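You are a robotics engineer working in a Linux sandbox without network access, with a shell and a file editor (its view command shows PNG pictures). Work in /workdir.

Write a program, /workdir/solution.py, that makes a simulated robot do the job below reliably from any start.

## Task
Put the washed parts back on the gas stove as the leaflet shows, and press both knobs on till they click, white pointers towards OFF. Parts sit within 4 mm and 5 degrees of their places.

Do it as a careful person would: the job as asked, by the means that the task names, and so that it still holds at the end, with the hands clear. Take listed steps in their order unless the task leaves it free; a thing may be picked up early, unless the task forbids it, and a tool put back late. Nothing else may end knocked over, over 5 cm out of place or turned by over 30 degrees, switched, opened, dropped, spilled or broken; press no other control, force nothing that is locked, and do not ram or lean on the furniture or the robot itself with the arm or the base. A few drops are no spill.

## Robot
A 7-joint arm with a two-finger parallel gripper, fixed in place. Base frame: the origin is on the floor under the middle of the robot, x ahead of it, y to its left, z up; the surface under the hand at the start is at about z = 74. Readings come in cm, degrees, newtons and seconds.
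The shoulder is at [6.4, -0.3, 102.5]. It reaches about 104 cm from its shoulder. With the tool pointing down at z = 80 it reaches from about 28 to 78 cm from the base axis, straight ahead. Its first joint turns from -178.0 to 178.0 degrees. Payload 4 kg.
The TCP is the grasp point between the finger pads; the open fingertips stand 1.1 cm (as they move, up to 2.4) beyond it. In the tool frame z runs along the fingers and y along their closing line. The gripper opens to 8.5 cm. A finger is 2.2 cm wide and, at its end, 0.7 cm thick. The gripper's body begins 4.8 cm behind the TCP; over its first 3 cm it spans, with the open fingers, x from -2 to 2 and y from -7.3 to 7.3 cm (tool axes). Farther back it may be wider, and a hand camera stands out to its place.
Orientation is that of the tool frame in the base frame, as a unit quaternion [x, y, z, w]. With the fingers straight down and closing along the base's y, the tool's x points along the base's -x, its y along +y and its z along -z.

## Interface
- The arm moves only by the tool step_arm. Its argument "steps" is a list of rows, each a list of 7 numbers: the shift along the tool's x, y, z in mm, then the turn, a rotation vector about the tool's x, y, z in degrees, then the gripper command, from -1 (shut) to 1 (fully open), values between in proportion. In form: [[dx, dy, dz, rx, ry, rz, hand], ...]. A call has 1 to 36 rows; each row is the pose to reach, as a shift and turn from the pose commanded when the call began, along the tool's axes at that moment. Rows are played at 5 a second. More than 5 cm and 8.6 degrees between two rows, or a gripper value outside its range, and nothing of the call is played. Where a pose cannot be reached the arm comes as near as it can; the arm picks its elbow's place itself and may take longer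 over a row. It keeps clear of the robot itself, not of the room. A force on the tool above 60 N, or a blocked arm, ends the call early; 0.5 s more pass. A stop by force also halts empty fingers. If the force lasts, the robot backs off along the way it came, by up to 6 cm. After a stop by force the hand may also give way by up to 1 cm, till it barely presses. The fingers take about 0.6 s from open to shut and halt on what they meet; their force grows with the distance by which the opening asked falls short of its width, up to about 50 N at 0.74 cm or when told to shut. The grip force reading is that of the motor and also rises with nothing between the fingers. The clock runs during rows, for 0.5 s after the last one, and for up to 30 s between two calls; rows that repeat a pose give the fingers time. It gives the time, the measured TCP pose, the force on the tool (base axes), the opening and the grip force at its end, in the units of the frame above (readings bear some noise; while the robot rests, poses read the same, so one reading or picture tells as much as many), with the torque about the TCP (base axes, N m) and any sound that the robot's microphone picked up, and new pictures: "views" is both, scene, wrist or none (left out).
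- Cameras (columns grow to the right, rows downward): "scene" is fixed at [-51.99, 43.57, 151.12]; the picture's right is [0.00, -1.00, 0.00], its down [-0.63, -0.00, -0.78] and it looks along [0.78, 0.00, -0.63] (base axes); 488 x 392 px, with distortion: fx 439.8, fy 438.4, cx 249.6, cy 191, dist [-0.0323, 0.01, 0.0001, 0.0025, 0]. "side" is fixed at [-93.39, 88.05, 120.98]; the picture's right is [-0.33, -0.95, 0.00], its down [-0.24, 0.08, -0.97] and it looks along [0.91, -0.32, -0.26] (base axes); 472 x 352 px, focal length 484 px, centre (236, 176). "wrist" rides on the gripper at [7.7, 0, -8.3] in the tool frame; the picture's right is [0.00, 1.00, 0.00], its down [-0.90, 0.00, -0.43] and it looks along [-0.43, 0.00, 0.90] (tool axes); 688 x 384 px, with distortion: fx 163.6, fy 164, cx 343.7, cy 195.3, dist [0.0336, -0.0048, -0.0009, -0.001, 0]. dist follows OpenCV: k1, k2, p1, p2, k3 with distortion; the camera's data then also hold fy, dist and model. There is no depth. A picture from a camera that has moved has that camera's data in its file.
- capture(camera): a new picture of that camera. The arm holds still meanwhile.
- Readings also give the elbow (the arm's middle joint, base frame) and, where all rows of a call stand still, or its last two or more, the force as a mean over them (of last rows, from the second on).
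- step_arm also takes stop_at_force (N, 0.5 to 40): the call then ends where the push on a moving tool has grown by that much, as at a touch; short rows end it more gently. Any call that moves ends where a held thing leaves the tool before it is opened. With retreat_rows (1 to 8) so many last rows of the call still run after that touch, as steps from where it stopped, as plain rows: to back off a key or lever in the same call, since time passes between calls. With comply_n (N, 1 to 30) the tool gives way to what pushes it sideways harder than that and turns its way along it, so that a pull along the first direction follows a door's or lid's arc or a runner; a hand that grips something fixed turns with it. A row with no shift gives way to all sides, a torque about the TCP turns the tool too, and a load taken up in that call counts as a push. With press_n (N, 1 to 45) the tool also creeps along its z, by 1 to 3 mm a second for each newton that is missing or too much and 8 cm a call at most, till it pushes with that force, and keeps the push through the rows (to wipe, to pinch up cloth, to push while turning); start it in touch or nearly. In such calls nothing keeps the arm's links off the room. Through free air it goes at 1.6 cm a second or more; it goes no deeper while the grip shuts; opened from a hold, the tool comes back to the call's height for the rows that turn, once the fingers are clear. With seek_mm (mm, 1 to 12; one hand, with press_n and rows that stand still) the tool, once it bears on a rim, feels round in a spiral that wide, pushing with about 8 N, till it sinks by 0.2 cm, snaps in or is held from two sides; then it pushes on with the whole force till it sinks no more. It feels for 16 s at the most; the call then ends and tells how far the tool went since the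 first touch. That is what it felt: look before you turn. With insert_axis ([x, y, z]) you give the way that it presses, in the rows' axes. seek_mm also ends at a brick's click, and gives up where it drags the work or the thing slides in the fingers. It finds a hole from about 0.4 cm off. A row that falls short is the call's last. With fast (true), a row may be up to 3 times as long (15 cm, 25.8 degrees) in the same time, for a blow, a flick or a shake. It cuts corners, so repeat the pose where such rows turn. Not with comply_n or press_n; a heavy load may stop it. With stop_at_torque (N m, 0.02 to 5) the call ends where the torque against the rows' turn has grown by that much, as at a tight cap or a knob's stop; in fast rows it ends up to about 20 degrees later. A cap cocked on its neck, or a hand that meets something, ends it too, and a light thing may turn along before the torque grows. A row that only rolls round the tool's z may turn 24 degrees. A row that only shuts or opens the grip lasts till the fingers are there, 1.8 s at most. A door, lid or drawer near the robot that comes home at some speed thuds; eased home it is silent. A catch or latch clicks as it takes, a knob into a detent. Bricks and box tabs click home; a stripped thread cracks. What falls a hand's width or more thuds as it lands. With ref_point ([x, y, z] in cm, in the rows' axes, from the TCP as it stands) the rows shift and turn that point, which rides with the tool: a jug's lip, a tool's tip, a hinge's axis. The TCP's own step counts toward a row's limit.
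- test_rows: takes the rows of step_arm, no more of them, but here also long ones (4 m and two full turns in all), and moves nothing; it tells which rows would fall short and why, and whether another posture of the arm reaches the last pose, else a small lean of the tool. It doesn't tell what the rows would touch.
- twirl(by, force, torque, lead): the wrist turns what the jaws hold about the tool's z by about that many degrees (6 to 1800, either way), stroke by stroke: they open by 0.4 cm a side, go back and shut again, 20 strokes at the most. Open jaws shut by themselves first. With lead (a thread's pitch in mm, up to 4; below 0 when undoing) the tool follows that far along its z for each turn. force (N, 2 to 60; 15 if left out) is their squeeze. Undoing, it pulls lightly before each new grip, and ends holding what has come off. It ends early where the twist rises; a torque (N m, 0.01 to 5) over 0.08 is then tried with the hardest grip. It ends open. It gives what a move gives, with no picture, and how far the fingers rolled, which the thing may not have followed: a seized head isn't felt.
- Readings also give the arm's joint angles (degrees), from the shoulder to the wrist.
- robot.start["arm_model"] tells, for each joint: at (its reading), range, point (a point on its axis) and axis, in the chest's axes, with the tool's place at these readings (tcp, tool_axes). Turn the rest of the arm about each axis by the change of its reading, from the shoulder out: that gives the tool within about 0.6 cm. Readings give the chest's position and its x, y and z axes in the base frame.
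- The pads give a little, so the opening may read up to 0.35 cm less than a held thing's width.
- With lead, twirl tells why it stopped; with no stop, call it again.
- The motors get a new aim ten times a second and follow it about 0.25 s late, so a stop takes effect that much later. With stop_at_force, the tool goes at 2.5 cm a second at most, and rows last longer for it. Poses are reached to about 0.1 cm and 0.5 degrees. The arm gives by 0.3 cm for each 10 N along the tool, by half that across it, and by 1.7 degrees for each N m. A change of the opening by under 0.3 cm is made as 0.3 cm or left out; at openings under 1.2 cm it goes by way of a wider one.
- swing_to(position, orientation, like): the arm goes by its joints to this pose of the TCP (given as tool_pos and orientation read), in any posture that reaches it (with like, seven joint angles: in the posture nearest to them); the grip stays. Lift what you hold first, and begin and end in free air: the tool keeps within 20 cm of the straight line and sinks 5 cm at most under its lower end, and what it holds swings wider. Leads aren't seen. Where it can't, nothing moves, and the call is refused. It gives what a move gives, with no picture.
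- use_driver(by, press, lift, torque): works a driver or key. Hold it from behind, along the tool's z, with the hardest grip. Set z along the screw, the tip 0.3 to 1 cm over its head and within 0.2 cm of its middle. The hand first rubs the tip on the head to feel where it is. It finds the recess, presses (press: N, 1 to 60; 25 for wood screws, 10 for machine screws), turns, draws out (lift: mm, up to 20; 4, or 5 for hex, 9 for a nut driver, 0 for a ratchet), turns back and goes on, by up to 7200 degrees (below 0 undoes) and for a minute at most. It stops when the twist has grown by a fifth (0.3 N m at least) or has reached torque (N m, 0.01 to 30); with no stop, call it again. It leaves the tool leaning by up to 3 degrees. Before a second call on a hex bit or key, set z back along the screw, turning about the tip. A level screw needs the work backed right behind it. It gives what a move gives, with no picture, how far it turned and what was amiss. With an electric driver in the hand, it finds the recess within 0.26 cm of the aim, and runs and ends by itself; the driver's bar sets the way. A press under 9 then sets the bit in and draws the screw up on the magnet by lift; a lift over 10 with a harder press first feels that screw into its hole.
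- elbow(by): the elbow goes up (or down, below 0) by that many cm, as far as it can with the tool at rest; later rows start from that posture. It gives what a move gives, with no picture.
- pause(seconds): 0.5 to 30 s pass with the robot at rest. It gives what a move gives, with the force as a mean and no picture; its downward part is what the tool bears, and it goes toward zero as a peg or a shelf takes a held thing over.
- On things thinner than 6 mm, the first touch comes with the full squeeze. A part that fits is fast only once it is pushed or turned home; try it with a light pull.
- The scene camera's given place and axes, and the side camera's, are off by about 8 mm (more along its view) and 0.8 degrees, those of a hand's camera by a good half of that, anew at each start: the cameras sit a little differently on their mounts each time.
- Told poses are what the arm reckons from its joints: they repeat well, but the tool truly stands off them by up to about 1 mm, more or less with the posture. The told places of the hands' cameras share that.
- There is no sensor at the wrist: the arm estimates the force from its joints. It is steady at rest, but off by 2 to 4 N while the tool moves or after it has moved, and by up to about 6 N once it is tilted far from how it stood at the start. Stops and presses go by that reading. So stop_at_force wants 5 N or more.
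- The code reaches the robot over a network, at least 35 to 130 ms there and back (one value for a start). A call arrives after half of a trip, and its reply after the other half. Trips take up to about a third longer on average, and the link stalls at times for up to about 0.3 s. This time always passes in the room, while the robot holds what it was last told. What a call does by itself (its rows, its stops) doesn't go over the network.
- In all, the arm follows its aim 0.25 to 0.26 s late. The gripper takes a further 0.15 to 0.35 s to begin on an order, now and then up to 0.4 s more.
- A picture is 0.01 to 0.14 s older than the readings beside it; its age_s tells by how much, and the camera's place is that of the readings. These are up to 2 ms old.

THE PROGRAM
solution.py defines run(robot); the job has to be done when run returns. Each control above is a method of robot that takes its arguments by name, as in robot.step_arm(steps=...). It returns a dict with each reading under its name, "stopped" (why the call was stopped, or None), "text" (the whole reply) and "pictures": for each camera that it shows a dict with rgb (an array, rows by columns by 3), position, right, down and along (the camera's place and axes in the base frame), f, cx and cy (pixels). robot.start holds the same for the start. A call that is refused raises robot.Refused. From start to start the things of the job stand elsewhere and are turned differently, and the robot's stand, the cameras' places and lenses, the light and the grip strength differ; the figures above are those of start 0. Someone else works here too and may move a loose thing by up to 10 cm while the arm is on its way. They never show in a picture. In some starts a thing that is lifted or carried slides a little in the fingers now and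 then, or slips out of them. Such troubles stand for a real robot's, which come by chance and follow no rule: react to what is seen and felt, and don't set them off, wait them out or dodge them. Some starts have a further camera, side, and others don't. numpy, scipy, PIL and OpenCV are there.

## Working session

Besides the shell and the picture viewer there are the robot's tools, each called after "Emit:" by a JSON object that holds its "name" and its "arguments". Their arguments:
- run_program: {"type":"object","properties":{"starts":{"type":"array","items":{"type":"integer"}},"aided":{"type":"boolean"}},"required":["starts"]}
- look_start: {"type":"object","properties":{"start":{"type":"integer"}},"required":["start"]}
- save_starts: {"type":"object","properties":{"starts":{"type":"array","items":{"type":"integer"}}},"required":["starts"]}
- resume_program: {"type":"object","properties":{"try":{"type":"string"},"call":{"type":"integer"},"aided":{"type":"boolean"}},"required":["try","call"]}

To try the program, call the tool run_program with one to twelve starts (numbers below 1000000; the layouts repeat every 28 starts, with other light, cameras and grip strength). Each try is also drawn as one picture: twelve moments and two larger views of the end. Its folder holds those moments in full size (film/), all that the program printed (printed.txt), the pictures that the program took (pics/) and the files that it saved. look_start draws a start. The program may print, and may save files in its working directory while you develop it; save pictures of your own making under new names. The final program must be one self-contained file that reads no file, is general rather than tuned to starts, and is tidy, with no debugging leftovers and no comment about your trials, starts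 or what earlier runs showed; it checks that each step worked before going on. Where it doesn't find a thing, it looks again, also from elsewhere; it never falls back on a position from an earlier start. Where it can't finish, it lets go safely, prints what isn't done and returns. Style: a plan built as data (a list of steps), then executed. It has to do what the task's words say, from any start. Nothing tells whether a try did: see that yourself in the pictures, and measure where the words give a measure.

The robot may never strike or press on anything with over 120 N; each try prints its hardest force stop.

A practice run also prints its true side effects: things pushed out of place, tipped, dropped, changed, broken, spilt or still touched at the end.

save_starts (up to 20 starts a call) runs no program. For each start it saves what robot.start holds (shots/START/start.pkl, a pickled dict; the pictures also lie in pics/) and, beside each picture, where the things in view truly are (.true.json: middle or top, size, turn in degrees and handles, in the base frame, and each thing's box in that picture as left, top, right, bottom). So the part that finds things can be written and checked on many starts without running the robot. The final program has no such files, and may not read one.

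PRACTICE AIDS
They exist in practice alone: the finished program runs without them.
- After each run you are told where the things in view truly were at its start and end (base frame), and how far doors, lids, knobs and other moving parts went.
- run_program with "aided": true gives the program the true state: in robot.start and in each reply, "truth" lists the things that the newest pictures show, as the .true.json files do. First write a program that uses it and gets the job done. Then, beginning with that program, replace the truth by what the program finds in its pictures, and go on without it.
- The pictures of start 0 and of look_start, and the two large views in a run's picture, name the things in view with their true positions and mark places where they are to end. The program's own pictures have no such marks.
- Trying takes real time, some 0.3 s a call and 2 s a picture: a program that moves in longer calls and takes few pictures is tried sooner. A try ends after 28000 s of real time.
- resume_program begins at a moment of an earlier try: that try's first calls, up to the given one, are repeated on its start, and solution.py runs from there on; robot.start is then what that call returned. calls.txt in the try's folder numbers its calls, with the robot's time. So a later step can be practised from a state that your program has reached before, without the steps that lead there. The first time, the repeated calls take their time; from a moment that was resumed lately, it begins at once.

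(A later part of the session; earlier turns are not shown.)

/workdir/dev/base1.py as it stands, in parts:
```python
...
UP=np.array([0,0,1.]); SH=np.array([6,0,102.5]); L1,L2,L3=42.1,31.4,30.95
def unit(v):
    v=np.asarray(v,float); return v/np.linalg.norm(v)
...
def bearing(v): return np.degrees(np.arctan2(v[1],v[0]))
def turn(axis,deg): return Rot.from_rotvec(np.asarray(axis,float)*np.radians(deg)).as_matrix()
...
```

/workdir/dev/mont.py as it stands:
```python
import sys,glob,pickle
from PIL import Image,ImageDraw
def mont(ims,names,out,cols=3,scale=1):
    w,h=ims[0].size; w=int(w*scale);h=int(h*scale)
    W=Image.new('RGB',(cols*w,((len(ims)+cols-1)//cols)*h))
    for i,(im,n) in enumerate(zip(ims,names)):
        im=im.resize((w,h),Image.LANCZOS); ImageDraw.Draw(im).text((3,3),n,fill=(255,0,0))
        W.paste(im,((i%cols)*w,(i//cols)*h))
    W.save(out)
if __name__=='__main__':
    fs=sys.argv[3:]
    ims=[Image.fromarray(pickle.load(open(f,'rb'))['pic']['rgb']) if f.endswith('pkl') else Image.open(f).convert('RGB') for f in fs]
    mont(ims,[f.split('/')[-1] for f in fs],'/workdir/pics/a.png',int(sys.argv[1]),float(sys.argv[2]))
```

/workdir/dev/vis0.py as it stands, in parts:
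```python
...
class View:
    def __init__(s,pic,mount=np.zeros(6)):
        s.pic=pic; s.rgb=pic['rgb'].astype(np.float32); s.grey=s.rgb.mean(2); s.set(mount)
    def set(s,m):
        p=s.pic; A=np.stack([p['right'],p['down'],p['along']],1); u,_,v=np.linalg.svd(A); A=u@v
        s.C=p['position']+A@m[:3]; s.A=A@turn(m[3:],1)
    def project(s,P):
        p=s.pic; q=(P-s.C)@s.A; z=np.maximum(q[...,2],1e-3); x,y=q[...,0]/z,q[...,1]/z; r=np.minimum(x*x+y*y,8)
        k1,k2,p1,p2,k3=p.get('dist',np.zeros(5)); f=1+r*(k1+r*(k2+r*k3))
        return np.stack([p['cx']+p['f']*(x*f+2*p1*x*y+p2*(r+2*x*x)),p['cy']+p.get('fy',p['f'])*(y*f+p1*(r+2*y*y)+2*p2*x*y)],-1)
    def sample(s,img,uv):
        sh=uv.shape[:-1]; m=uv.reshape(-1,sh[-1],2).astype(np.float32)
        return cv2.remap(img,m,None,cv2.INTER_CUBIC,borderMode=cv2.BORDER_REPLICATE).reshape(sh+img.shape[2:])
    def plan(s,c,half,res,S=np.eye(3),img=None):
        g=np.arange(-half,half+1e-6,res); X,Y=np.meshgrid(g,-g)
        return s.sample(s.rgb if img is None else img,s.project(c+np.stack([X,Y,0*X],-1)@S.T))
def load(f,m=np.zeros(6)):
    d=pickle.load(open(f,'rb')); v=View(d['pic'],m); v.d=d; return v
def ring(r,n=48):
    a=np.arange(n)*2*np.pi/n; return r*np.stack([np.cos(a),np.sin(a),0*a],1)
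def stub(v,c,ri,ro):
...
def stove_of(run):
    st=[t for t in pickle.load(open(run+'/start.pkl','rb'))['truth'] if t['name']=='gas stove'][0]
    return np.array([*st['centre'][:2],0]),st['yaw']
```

View /workdir/pics/a.png

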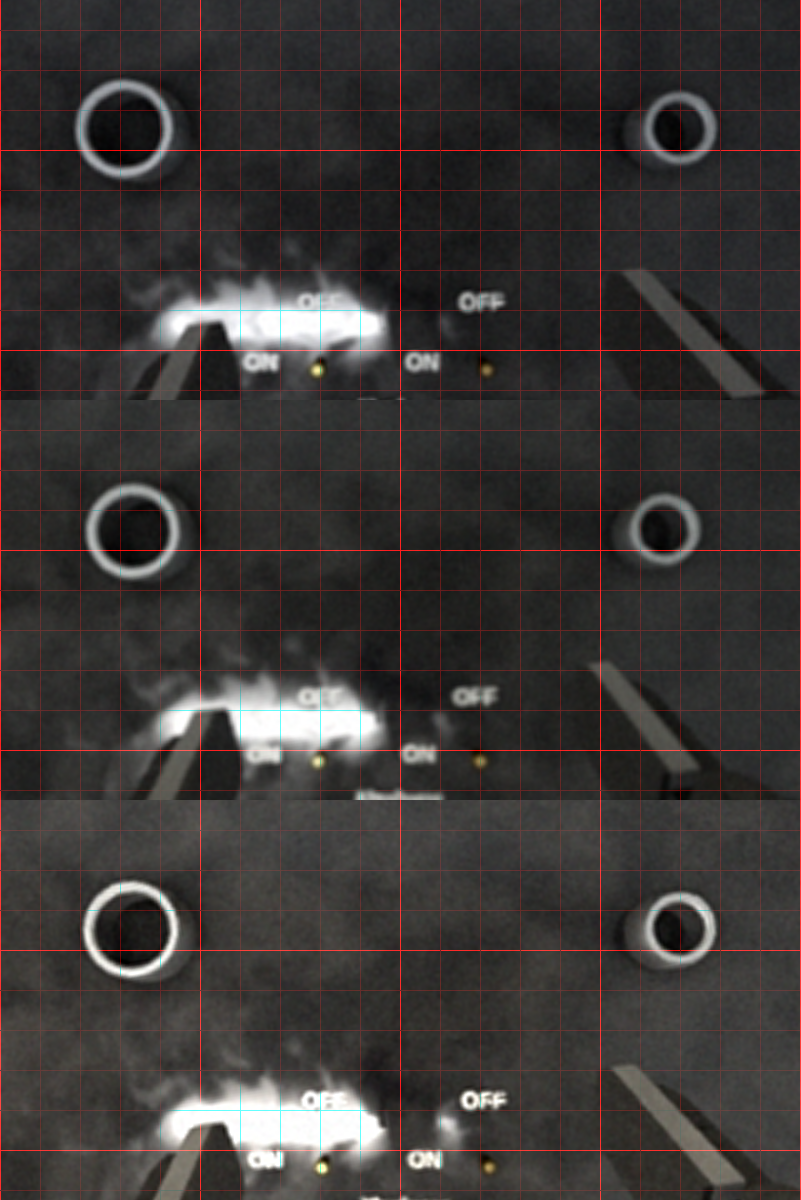

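```bash
cd /workdir; cat >> dev/vis0.py <<'E'
def free(uv,w=8.5):
    u,v=uv[...,0],uv[...,1]; a=np.abs(u-344)
    hid=(v>222+np.clip(a-90,0,None)*.68)&((a>45)|(v>310))
    return (u>2)&(u<685)&(v>2)&(v<381)&~hid
def calib(run,names=None,verbose=False):
    c,yaw=stove_of(run); S=turn(UP,yaw)
    V=[load(f) for f in sorted(glob.glob(run+'/cal*.pkl')+glob.glob(run+'/stub*.pkl'))] if names is None else [load(f'{run}/{n}.pkl') for n in names]
    P=np.array([c+S@[-13.5,1,83.6],c+S@[13.5,1,83.6]]); rad=[(1.93,2.36),(1.33,1.76)]; m=np.zeros(6)
    for it in range(3):
        obs=[];R=[[],[]]
        for v in V:
            v.set(m)
            for k in range(2):
                if free(v.project(P[k]+ring(rad[k][1]+.3))).all():
                    q,sc,ri,ro=stub(v,P[k],*rad[k])
                    if sc>.6: obs.append((v,k,v.project(q))); R[k].append((ri,ro))
        def res(x):
            for v in V: v.set(x[:6])
            return np.concatenate([v.project(x[6+3*k:9+3*k])-uv for v,k,uv in obs])
        r=least_squares(res,np.r_[m,P.ravel()],loss='soft_l1',f_scale=.5); m=r.x[:6]; P=r.x[6:].reshape(2,3)
    if verbose:
        cov=np.linalg.inv(r.jac.T@r.jac)*np.mean(r.fun**2)
        print(run,len(obs),'rms',np.sqrt(np.mean(r.fun**2)),'mount',m,'\n sd',np.sqrt(np.diag(cov)),'\n',((P-c)@S).ravel(),np.linalg.norm(P[0]-P[1]),bearing(P[1]-P[0])-yaw,np.mean(R[0],0),np.mean(R[1],0))
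    res(r.x)
    return m,P,V
E
cat > /tmp/t.py <<'E'
import sys; sys.path.insert(0,'/workdir/dev')
from vis0 import *
for run in ['runs/007_start0','runs/007_start15','runs/007_start22']:
    m,P,V=calib(run,verbose=True)
    pickle.dump((m,P),open(run+'/mount.pk','wb'))
    c=P.mean(0); c[2]=0; S=turn(UP,bearing(P[1]-P[0]))
    # spindle tops
    for sx in (-4,4):
        obs=[]
        for v in V:
            p=c+S@[sx,-11.3,83]
            if not free(v.project(p+ring(.8))).all(): continue
            y=v.rgb[...,0]-v.rgb[...,2]; uv=v.project(p); u0,v0=np.round(uv).astype(int); w=cv2.GaussianBlur(y,(0,0),1)[v0-8:v0+9,u0-8:u0+9]
            if w.shape!=(17,17) or w.max()<30: continue
            w=np.maximum(w-.6*w.max(),0); gx,gy=np.meshgrid(np.arange(-8,9),np.arange(-8,9)); obs.append((v,np.array([u0+(w*gx).sum()/w.sum(),v0+(w*gy).sum()/w.sum()])))
        r=least_squares(lambda x:np.concatenate([v.project(x)-uv for v,uv in obs]),p,loss='soft_l1',f_scale=.3); print('spindle',len(obs),(r.x-c)@S,np.median(abs(r.fun)))
    # glass edges
    for nm,(o,t,n) in dict(front=([0,-14.5,81.5],[20,0,0],[0,-1,0]),back=([0,11.5,81.5],[20,0,0],[0,1,0]),left=([-25,-1,81.5],[0,10,0],[-1,0,0]),right=([25,-1,81.5],[0,10,0],[1,0,0])).items():
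        rows=[]
        for v in V:
            Q=c+(np.array(o)+np.linspace(-1,1,30)[:,None]*t)@S.T; d=np.arange(-1.5,1.5,.03); N=S@n
            uv=v.project(Q[:,None]+d[None,:,None]*N); g=np.gradient(v.sample(v.grey,uv),axis=1)
            k=g.argmax(1); okk=free(uv).all(1)&(g.max(1)>2)
            for q,kk in zip(Q[okk],k[okk]):
                e=q+d[kk]*N; ray=e-v.C; rows.append((N@(e-c),N@ray/ray[2]))
        rows=np.array(rows); rows=rows[rows[:,1]<0]
        x=least_squares(lambda x:rows[:,0]+rows[:,1]*(x[1]-81.5)-x[0],[0,81.5],loss='soft_l1',f_scale=.03).x; print(nm,len(rows),x)
E
python3 /tmp/t.py
```

```text
runs/007_start0 15 rms 0.32325428400423106 mount [-0.224  0.106  0.738  0.122 -0.033  0.304] 
 sd [0.033 0.033 0.042 0.084 0.073 0.067 0.023 0.026 0.053 0.025 0.022 0.047] 
 [-13.587   0.977  83.569  13.371   0.839  83.552] 26.958169789210118 -0.29133473251994957 [1.888 2.328] [1.267 1.761]
spindle 10 [ -4.18  -11.831  83.104] 0.2723979585631753
spindle 10 [  4.164 -11.851  83.088] 0.23432841084836298
front 220 [15.428 81.699]
back 189 [11.381 81.746]
left 121 [24.873 81.768]
right 157 [24.79  81.834]
runs/007_start15 15 rms 0.17745412164135332 mount [ 0.128  0.166 -0.336 -0.067 -0.156 -0.185] 
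 sd [0.02  0.02  0.024 0.047 0.041 0.038 0.012 0.014 0.029 0.014 0.013 0.026] 
 [-13.535   0.817  83.508  13.478   0.987  83.512] 27.014029426171827 0.3594109868902038 [1.883 2.345] [1.256 1.773]
spindle 10 [ -4.182 -11.864  83.018] 0.0792686102382163
spindle 11 [  4.201 -11.875  82.988] 0.20582689733907955
front 230 [15.431 81.661]
back 194 [11.385 81.692]
left 148 [24.923 81.695]
right 163 [24.871 81.777]
runs/007_start22 15 rms 0.21225436595528907 mount [-0.117  0.058  0.42   0.162 -0.072 -0.106] 
 sd [0.023 0.021 0.028 0.052 0.049 0.049 0.015 0.017 0.033 0.017 0.018 0.031] 
 [-13.4     0.941  83.522  13.599   1.053  83.541] 26.999303931190354 0.23838641937830118 [1.899 2.329] [1.277 1.758]
spindle 10 [ -4.184 -11.861  83.025] 0.1776006335333591
spindle 10 [  4.188 -11.868  83.005] 0.19589796281746885
front 224 [15.45  81.623]
back 193 [11.46  81.724]
left 139 [24.896 81.753]
right 159 [24.832 81.825]
```

```bash
cd /workdir; cat > /tmp/t.py <<'E'
import sys; sys.path.insert(0,'/workdir/dev')
from vis0 import *
from PIL import Image
import matplotlib; matplotlib.use('Agg'); import matplotlib.pyplot as plt
rows=[]
names=[f'{s}_{k}' for k in ['burner_cup','brass_burner_ring','burner_cap','drip_tray'] for s in ('large','small')]
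for run in ['runs/007_start0','runs/007_start15','runs/007_start22']:
    m,P=pickle.load(open(run+'/mount.pk','rb'))
    for suf in ('_hi','_lo'):
        row=[]
        for n in names:
            v=load(f'{run}/{n}{suf}.pkl',m); t=[t for t in v.d['truth'] if t['name']==n.replace('_',' ')][0]
            c=np.array([*t['centre'][:2],t['foot_top_z'][1]]); h=8 if 'tray' in n else 4
            row.append(v.plan(c,h,h/120))
        rows.append(np.hstack(row))
Image.fromarray(np.vstack(rows).clip(0,255).astype(np.uint8)).save('pics/a.png')
E
python3 /tmp/t.py || (sed -i '/matplotlib/d' /tmp/t.py; python3 /tmp/t.py)
```

```text
Traceback (most recent call last):
  File "/tmp/t.py", line 4, in <module>
    import matplotlib; matplotlib.use('Agg'); import matplotlib.pyplot as plt
    ^^^^^^^^^^^^^^^^^
ModuleNotFoundError: No module named 'matplotlib'
```

View /workdir/pics/a.png

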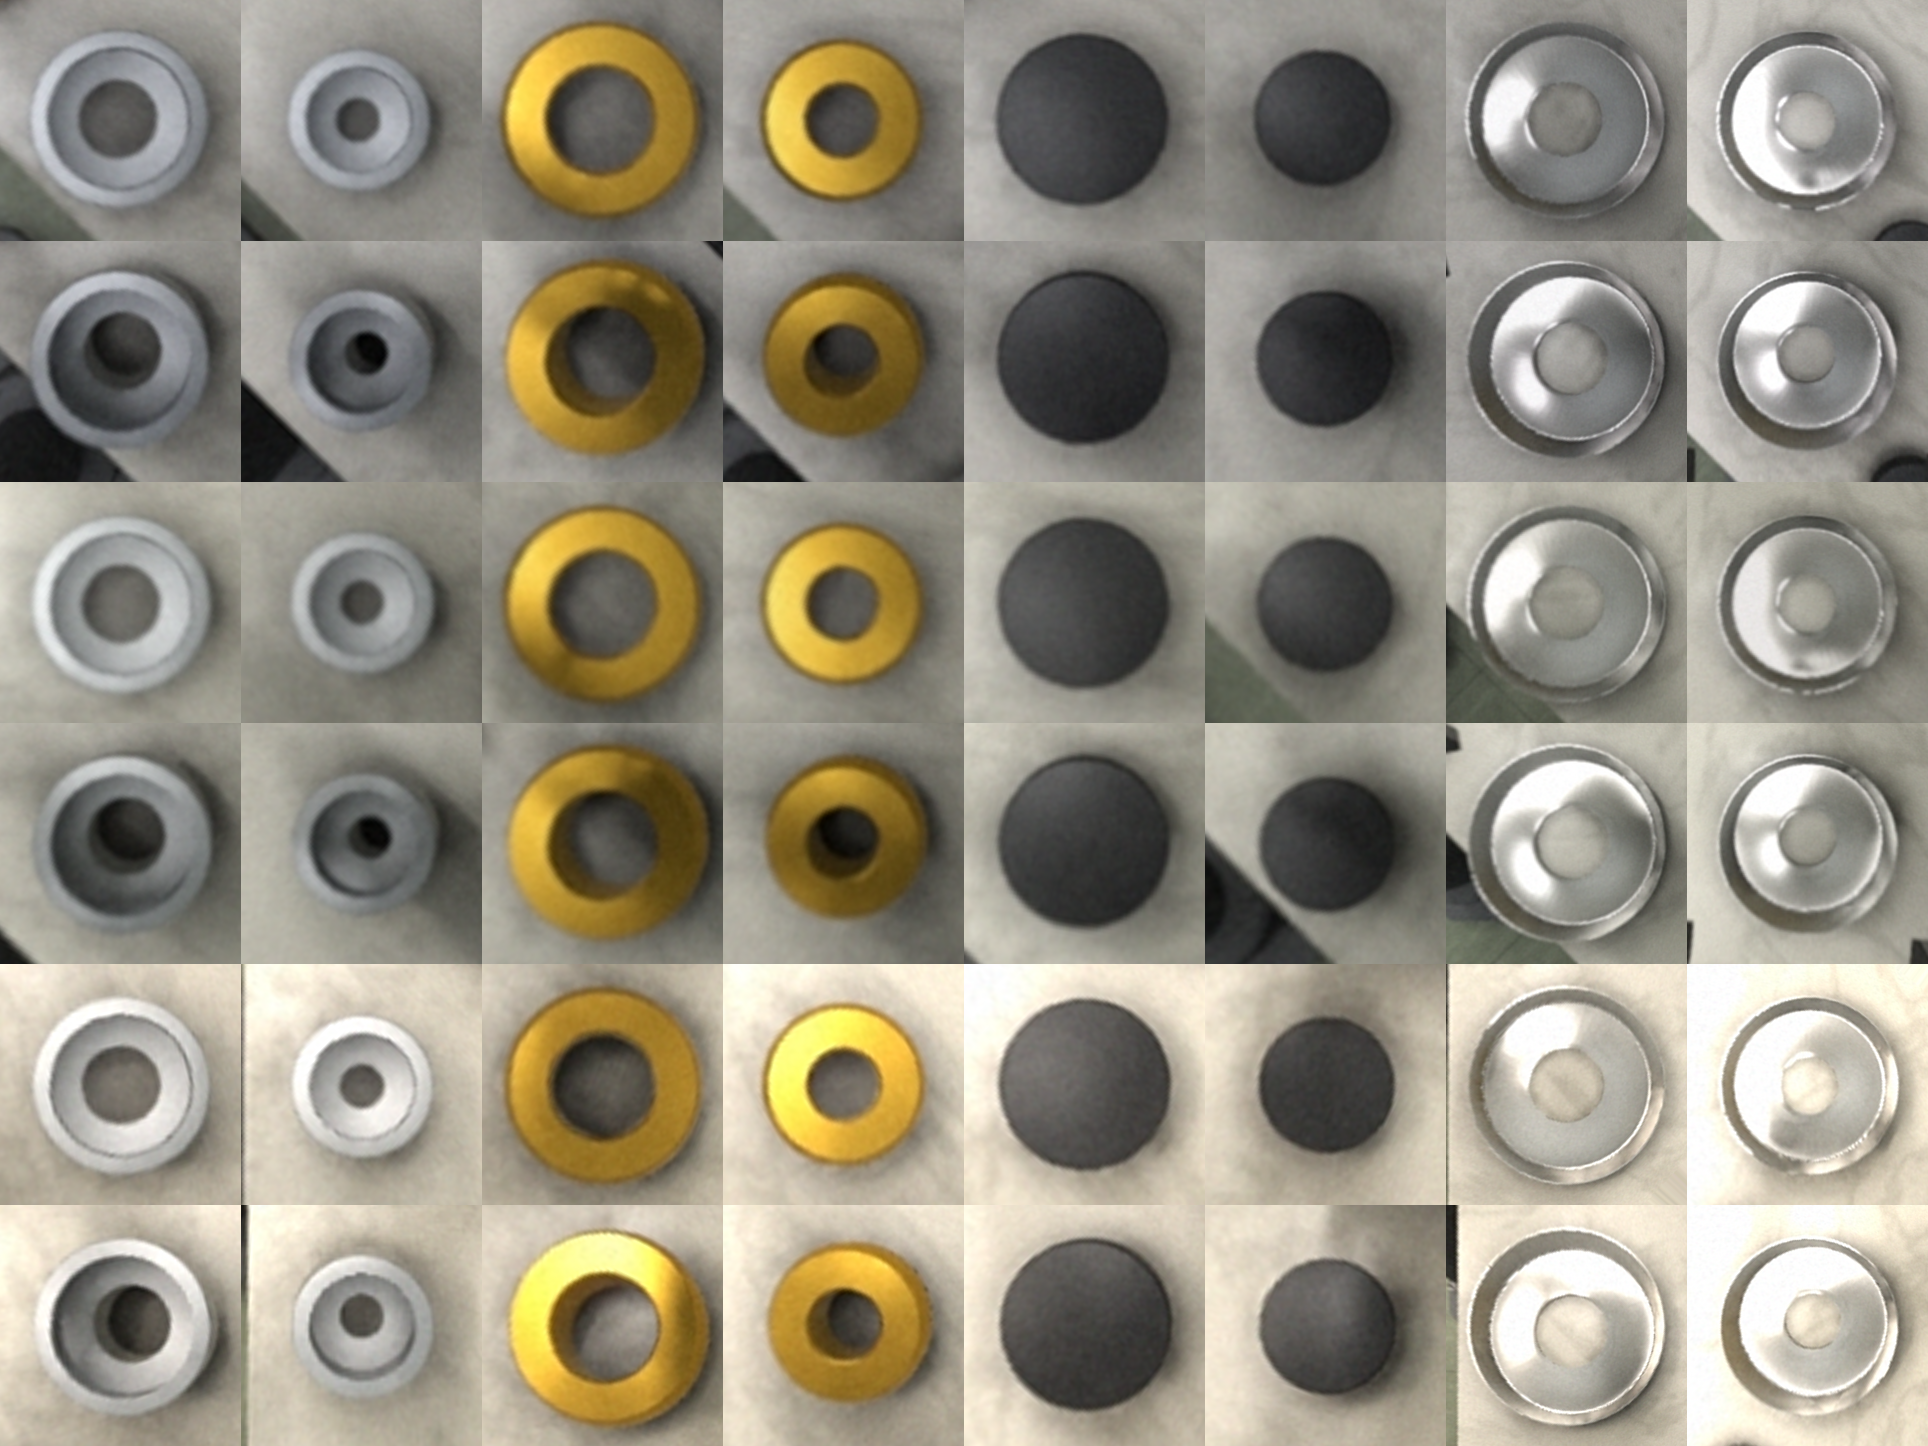

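```bash
cd /workdir; cat > /tmp/t.py <<'E'
import sys; sys.path.insert(0,'/workdir/dev')
from vis0 import *
from PIL import Image
from scipy.optimize import minimize
from scipy.ndimage import maximum_filter
def grads(v):
    g=cv2.GaussianBlur(v.rgb,(0,0),.6); v.gx=cv2.Sobel(g,-1,1,0)/8; v.gy=cv2.Sobel(g,-1,0,1)/8
def resp(v,c,rs,z):
    u=ring(1,64); P=c+u[None]*rs[:,None,None]+UP*z; uv=v.project(P); t=np.roll(uv,1,1)-np.roll(uv,-1,1); t/=np.linalg.norm(t,axis=-1,keepdims=True)
    g=np.linalg.norm(v.sample(v.gx,uv)*t[...,1:]-v.sample(v.gy,uv)*t[...,:1],axis=-1)
    return (np.minimum(g,25)*free(uv)).mean(1)
K=dict(burner_cup=(3.6,2.4,[(3,2.3),(1.4,1.2)]),brass_burner_ring=(4,1.8,[(3.4,1.4),(1.8,1.8)]),burner_cap=(3.6,1.6,[(2.9,1.3)]),drip_tray=(7.2,1.6,[(6.6,1.6),(2.65,.3),(6.1,.3)]),pan_support=(8.5,2.5,[(7.4,1.7),(7,1.7)]),stove_knob=(2.4,2.4,[(1.75,.3)]))
out=[]
for k,(rmax,h,circ) in K.items():
    rs=np.arange(.5,rmax,.025); zs=np.arange(-.3,h+.5,.025); M=0
    for run in ['runs/007_start0','runs/007_start15','runs/007_start22']:
        m,P=pickle.load(open(run+'/mount.pk','rb'))
        for f in glob.glob(f'{run}/*{k}*_hi.pkl'):
            dr=-.6*('small' in f)
            v=load(f,m); grads(v); ts=[t for t in v.d['truth'] if t['name'].replace(' ','_') in f]; t=min(ts,key=lambda t:np.linalg.norm(t['centre']-v.C))
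            c=np.array([*t['centre'][:2],74])
            if np.linalg.norm((c-v.C)[:2])>2: continue
            x=minimize(lambda x:-sum(resp(v,c+[x[0],x[1],0],np.array([r+dr+x[2+i]]),z)[0] for i,(r,z) in enumerate(circ)),np.zeros(2+len(circ)),method='Nelder-Mead',options=dict(initial_simplex=np.vstack([np.zeros(2+len(circ)),np.eye(2+len(circ))*.08]))).x
            print(f[5:],x); c=c+[x[0],x[1],0]
            for g in glob.glob(f'{run}/*_lo.pkl')+glob.glob(f'{run}/*_hi.pkl'):
                w=load(g,m); d=c-w.C; 
                t2=[u for u in w.d['truth'] if u['centre']==t['centre']]
                if t2 and np.linalg.norm(d)<30 and 3<np.hypot(*d[:2])<.9*abs(d[2]) and free(w.project(c+ring(circ[0][0]))).all():
                    grads(w); M=M+np.array([resp(w,c,rs+dr,z) for z in zs])
    pk=np.argwhere((M==maximum_filter(M,9))&(M>.3*M.max())); print(k,[(round(rs[j],2),round(zs[i],2),round(M[i,j]/M.max(),2)) for i,j in pk].__repr__().replace('np.float64','').replace('np.float32',''))
    im=cv2.resize(cv2.applyColorMap((M/M.max()*255).astype(np.uint8)[::-1],cv2.COLORMAP_JET),None,fx=2,fy=2); im=np.pad(im,((0,290-im.shape[0]),(0,660-im.shape[1]),(0,0))); out.append(im)
cv2.imwrite('pics/a.png',np.hstack([np.vstack(out[:3])[:,:300],np.vstack(out[3:])]))
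E
python3 /tmp/t.py
```

```text
007_start0/large_burner_cup_hi.pkl [-0.053  0.049 -0.106  0.045]
007_start0/small_burner_cup_hi.pkl [-0.088 -0.002 -0.096  0.082]
007_start15/large_burner_cup_hi.pkl [ 0.022 -0.062 -0.116  0.033]
007_start15/small_burner_cup_hi.pkl [ 0.024 -0.009 -0.11   0.023]
007_start22/large_burner_cup_hi.pkl [ 0.014 -0.006 -0.091  0.068]
007_start22/small_burner_cup_hi.pkl [ 0.018 -0.051 -0.079  0.043]
burner_cup []
007_start0/large_brass_burner_ring_hi.pkl [-0.061  0.026 -0.243  0.069]
007_start0/small_brass_burner_ring_hi.pkl [-0.085 -0.004  0.023  0.067]
007_start15/large_brass_burner_ring_hi.pkl [-0.117  0.006 -0.101  0.11 ]
007_start15/small_brass_burner_ring_hi.pkl [-0.077  0.09  -0.167  0.063]
007_start22/large_brass_burner_ring_hi.pkl [ 0.    -0.061 -0.037  0.034]
007_start22/small_brass_burner_ring_hi.pkl [-0.088  0.027  0.034  0.075]
brass_burner_ring []
007_start0/small_burner_cap_hi.pkl [-0.089  0.148  0.006]
007_start0/large_burner_cap_hi.pkl [0. 0. 0.]
007_start15/small_burner_cap_hi.pkl [-0.018 -0.023  0.007]
007_start15/large_burner_cap_hi.pkl [0. 0. 0.]
007_start22/small_burner_cap_hi.pkl [0. 0. 0.]
007_start22/large_burner_cap_hi.pkl [0. 0. 0.]
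burner_cap []
007_start0/large_drip_tray_hi.pkl [-0.041  0.089 -0.106  0.005 -0.135]
007_start0/small_drip_tray_hi.pkl [-0.043  0.017 -0.108 -0.093 -0.109]
007_start15/large_drip_tray_hi.pkl [-0.046 -0.028  0.066  0.077 -0.086]
007_start15/small_drip_tray_hi.pkl [-0.042 -0.057 -0.124 -0.078 -0.121]
007_start22/large_drip_tray_hi.pkl [ 0.031 -0.08  -0.122  0.022 -0.147]
007_start22/small_drip_tray_hi.pkl [ 0.061 -0.065 -0.102 -0.102 -0.077]
drip_tray []
007_start0/large_pan_support_hi.pkl [-0.085 -0.055 -0.281  0.112]
007_start0/small_pan_support_hi.pkl [-0.034  0.144 -0.285  0.117]
007_start15/large_pan_support_hi.pkl [-0.039 -0.039 -0.305  0.091]
007_start15/small_pan_support_hi.pkl [-0.029  0.019 -0.277  0.124]
007_start22/large_pan_support_hi.pkl [ 0.099  0.024 -0.285  0.149]
007_start22/small_pan_support_hi.pkl [ 0.056 -0.143 -0.344  0.06 ]
pan_support []
007_start0/stove_knob2_hi.pkl [-0.107  0.088  0.078]
007_start0/stove_knob78_hi.pkl [-0.124  0.027  0.089]
007_start15/stove_knob81_hi.pkl [-0.077 -0.005  0.162]
007_start15/stove_knob14_hi.pkl [-0.062 -0.012  0.091]
007_start22/stove_knob-29_hi.pkl [-0.053 -0.044  0.089]
007_start22/stove_knob41_hi.pkl [ 0.053 -0.08   0.053]
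stove_knob [((0.98), (-0.27), (0.34)), ((1.9), (0.33), (0.99)), ((0.75), (0.63), (0.4)), ((0.63), (0.85), (0.4)), ((1.05), (1.08), (0.44)), ((0.5), (1.33), (0.38)), ((0.5), (2.03), (0.44)), ((1.55), (2.2), (1.0)), ((0.5), (2.88), (0.4))]/tmp/t.py:9: RuntimeWarning: invalid value encountered in divide
  u=ring(1,64); P=c+u[None]*rs[:,None,None]+UP*z; uv=v.project(P); t=np.roll(uv,1,1)-np.roll(uv,-1,1); t/=np.linalg.norm(t,axis=-1,keepdims=True)
/tmp/t.py:31: RuntimeWarning: invalid value encountered in cast
  im=cv2.resize(cv2.applyColorMap((M/M.max()*255).astype(np.uint8)[::-1],cv2.COLORMAP_JET),None,fx=2,fy=2); im=np.pad(im,((0,290-im.shape[0]),(0,660-im.shape[1]),(0,0))); out.append(im)
```

View /workdir/pics/a.png

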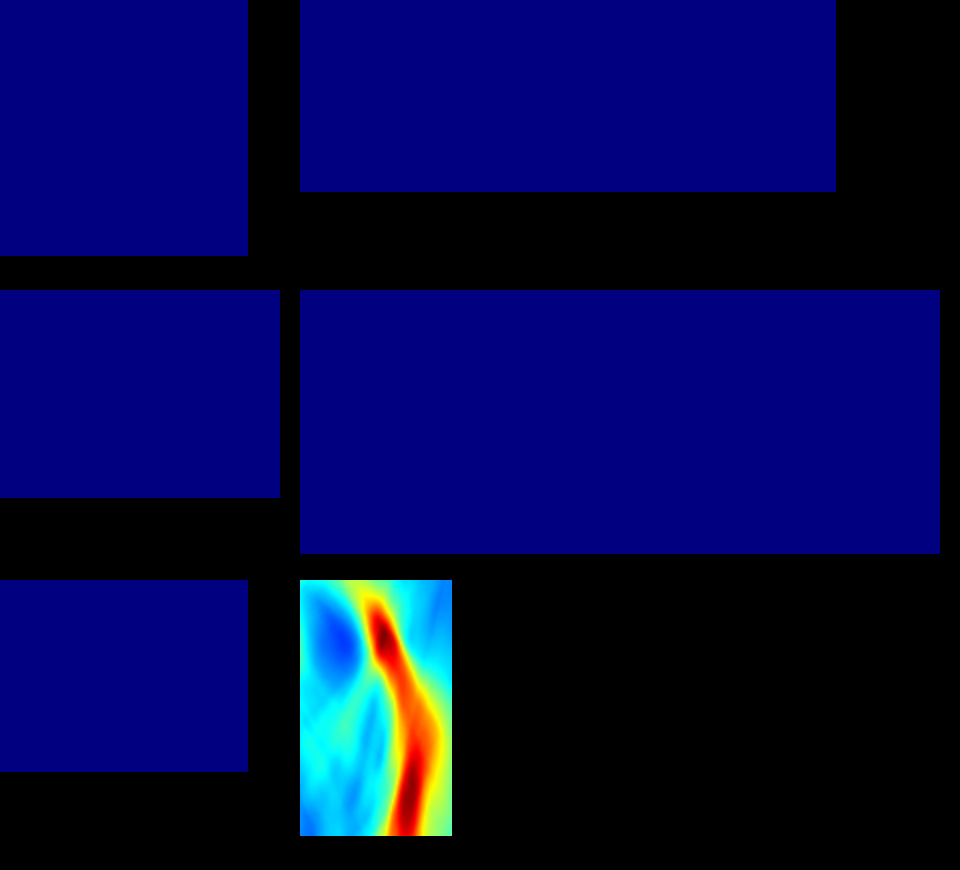

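```bash
cd /workdir; sed -i 's/rs=np.arange(.5,rmax,.025)/rs=np.arange(.7,rmax,.025)/; s/print(f\[5:\],x); //' /tmp/t.py; python3 /tmp/t.py; python3 dev/mont.py 3 0.9 runs/007_start15/*support_lo.pkl runs/007_start22/*support_hi.pkl runs/007_start15/*knob*lo.pkl; cp pics/a.png pics/b.png; python3 /tmp/t.py >/dev/null
```

```text
burner_cup [((2.2), (-0.3), (0.5)), ((1.0), (-0.12), (0.55)), ((1.83), (0.3), (0.55)), ((3.28), (0.45), (0.61)), ((2.95), (1.0), (0.66)), ((1.38), (1.43), (1.0)), ((2.7), (1.45), (0.72)), ((2.75), (1.78), (0.75)), ((2.25), (1.95), (0.76)), ((2.93), (2.33), (0.71)), ((2.4), (2.45), (0.91)), ((0.82), (2.5), (0.51)), ((0.78), (2.88), (0.51)), ((1.83), (2.88), (0.6))]
brass_burner_ring [((2.7), (-0.3), (0.48)), ((1.58), (0.6), (0.61)), ((3.43), (1.13), (0.87)), ((1.85), (1.75), (1.0)), ((3.13), (1.78), (0.9))]
burner_cap [((3.0), (1.15), (1.0))]
drip_tray [((6.7), (-0.3), (0.52)), ((2.53), (0.03), (0.66)), ((5.98), (0.2), (1.0)), ((2.65), (0.53), (0.74)), ((2.23), (0.68), (0.57)), ((6.63), (1.33), (0.91)), ((6.63), (1.5), (0.91)), ((6.13), (2.08), (0.72)), ((6.83), (2.08), (0.34))]
pan_support [((6.75), (-0.3), (0.81)), ((7.05), (-0.3), (0.79)), ((6.33), (0.05), (0.83)), ((6.83), (0.18), (0.88)), ((7.43), (0.88), (1.0)), ((7.23), (1.38), (0.99)), ((2.5), (1.63), (0.3)), ((6.75), (1.7), (0.97)), ((5.1), (2.25), (0.6))]
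stove_knob [((0.98), (-0.27), (0.34)), ((1.9), (0.33), (0.99)), ((0.75), (0.63), (0.4)), ((0.7), (1.03), (0.39)), ((1.05), (1.08), (0.44)), ((1.55), (2.2), (1.0))]
```

View /workdir/pics/a.png

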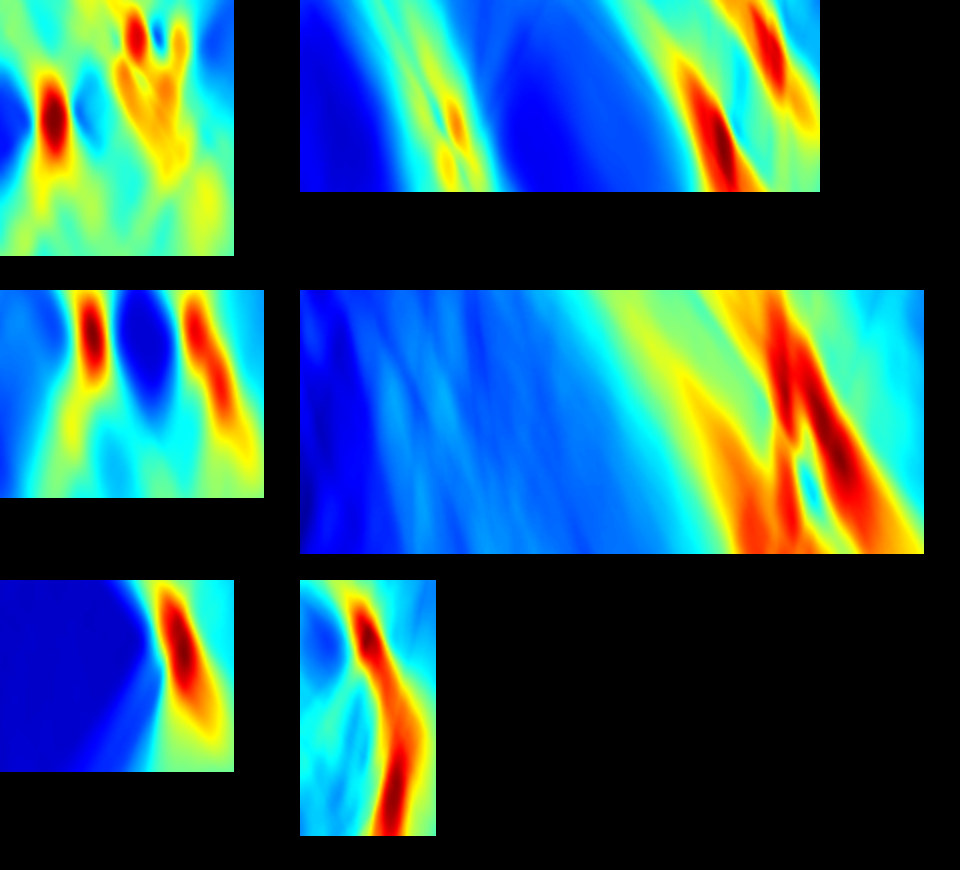

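View /workdir/pics/b.png

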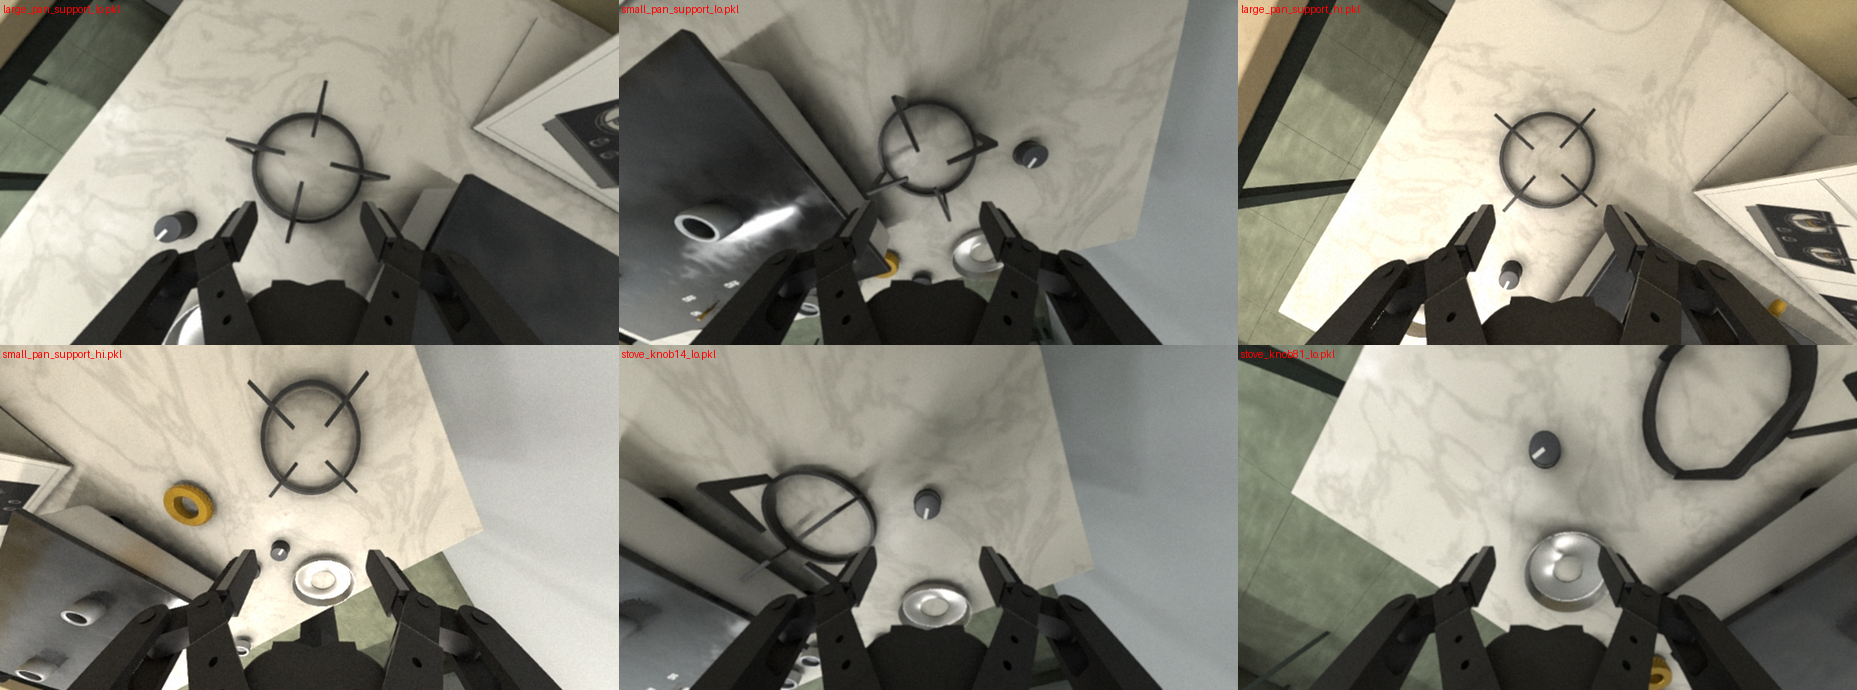

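```bash
cd /workdir; python3 - <<'E'
import sys; sys.path.insert(0,'/workdir/dev')
from vis0 import *
from PIL import Image
ims=[]
for s in (23,20):
    d=pickle.load(open(f'shots/{s}/start.pkl','rb')); v=View(d['pictures']['scene']); p=np.array(d['tool_pos']); R=Rot.from_quat(d['orientation']).as_matrix()
    S=np.stack([R[:,0],-R[:,2],R[:,1]],1); im=v.plan(p-R[:,2]*8,14,.04,S)
    for k in range(0,701,50): im[k,:,0]=255; im[:,k,0]=255
    ims.append(im); print(R.T@unit(p-v.C))
Image.fromarray((np.hstack(ims)*1.5).clip(0,255).astype(np.uint8)).save('pics/a.png')
# support side view, rectified in the plane of the two side prongs
d=load('runs/006_start4/small_pan_support_side.pkl'); p=np.array(d.d['pos']); R=Rot.from_quat(d.d['q']).as_matrix()
S=np.stack([R[:,1],-R[:,2],R[:,0]],1); im=d.plan(p+R[:,0]*4.6+R[:,2]*4,9,.02,S)
for k in range(0,901,50): im[k,:,0]=200; im[:,k,0]=200
Image.fromarray((im[200:750]*1.5).clip(0,255).astype(np.uint8)).save('pics/b.png'); print(R.T@(d.C-p))
E
```

```text
[-0.091  0.916  0.392]
[-0.179 -0.837  0.518]
[33.953  0.063 -0.115]
```

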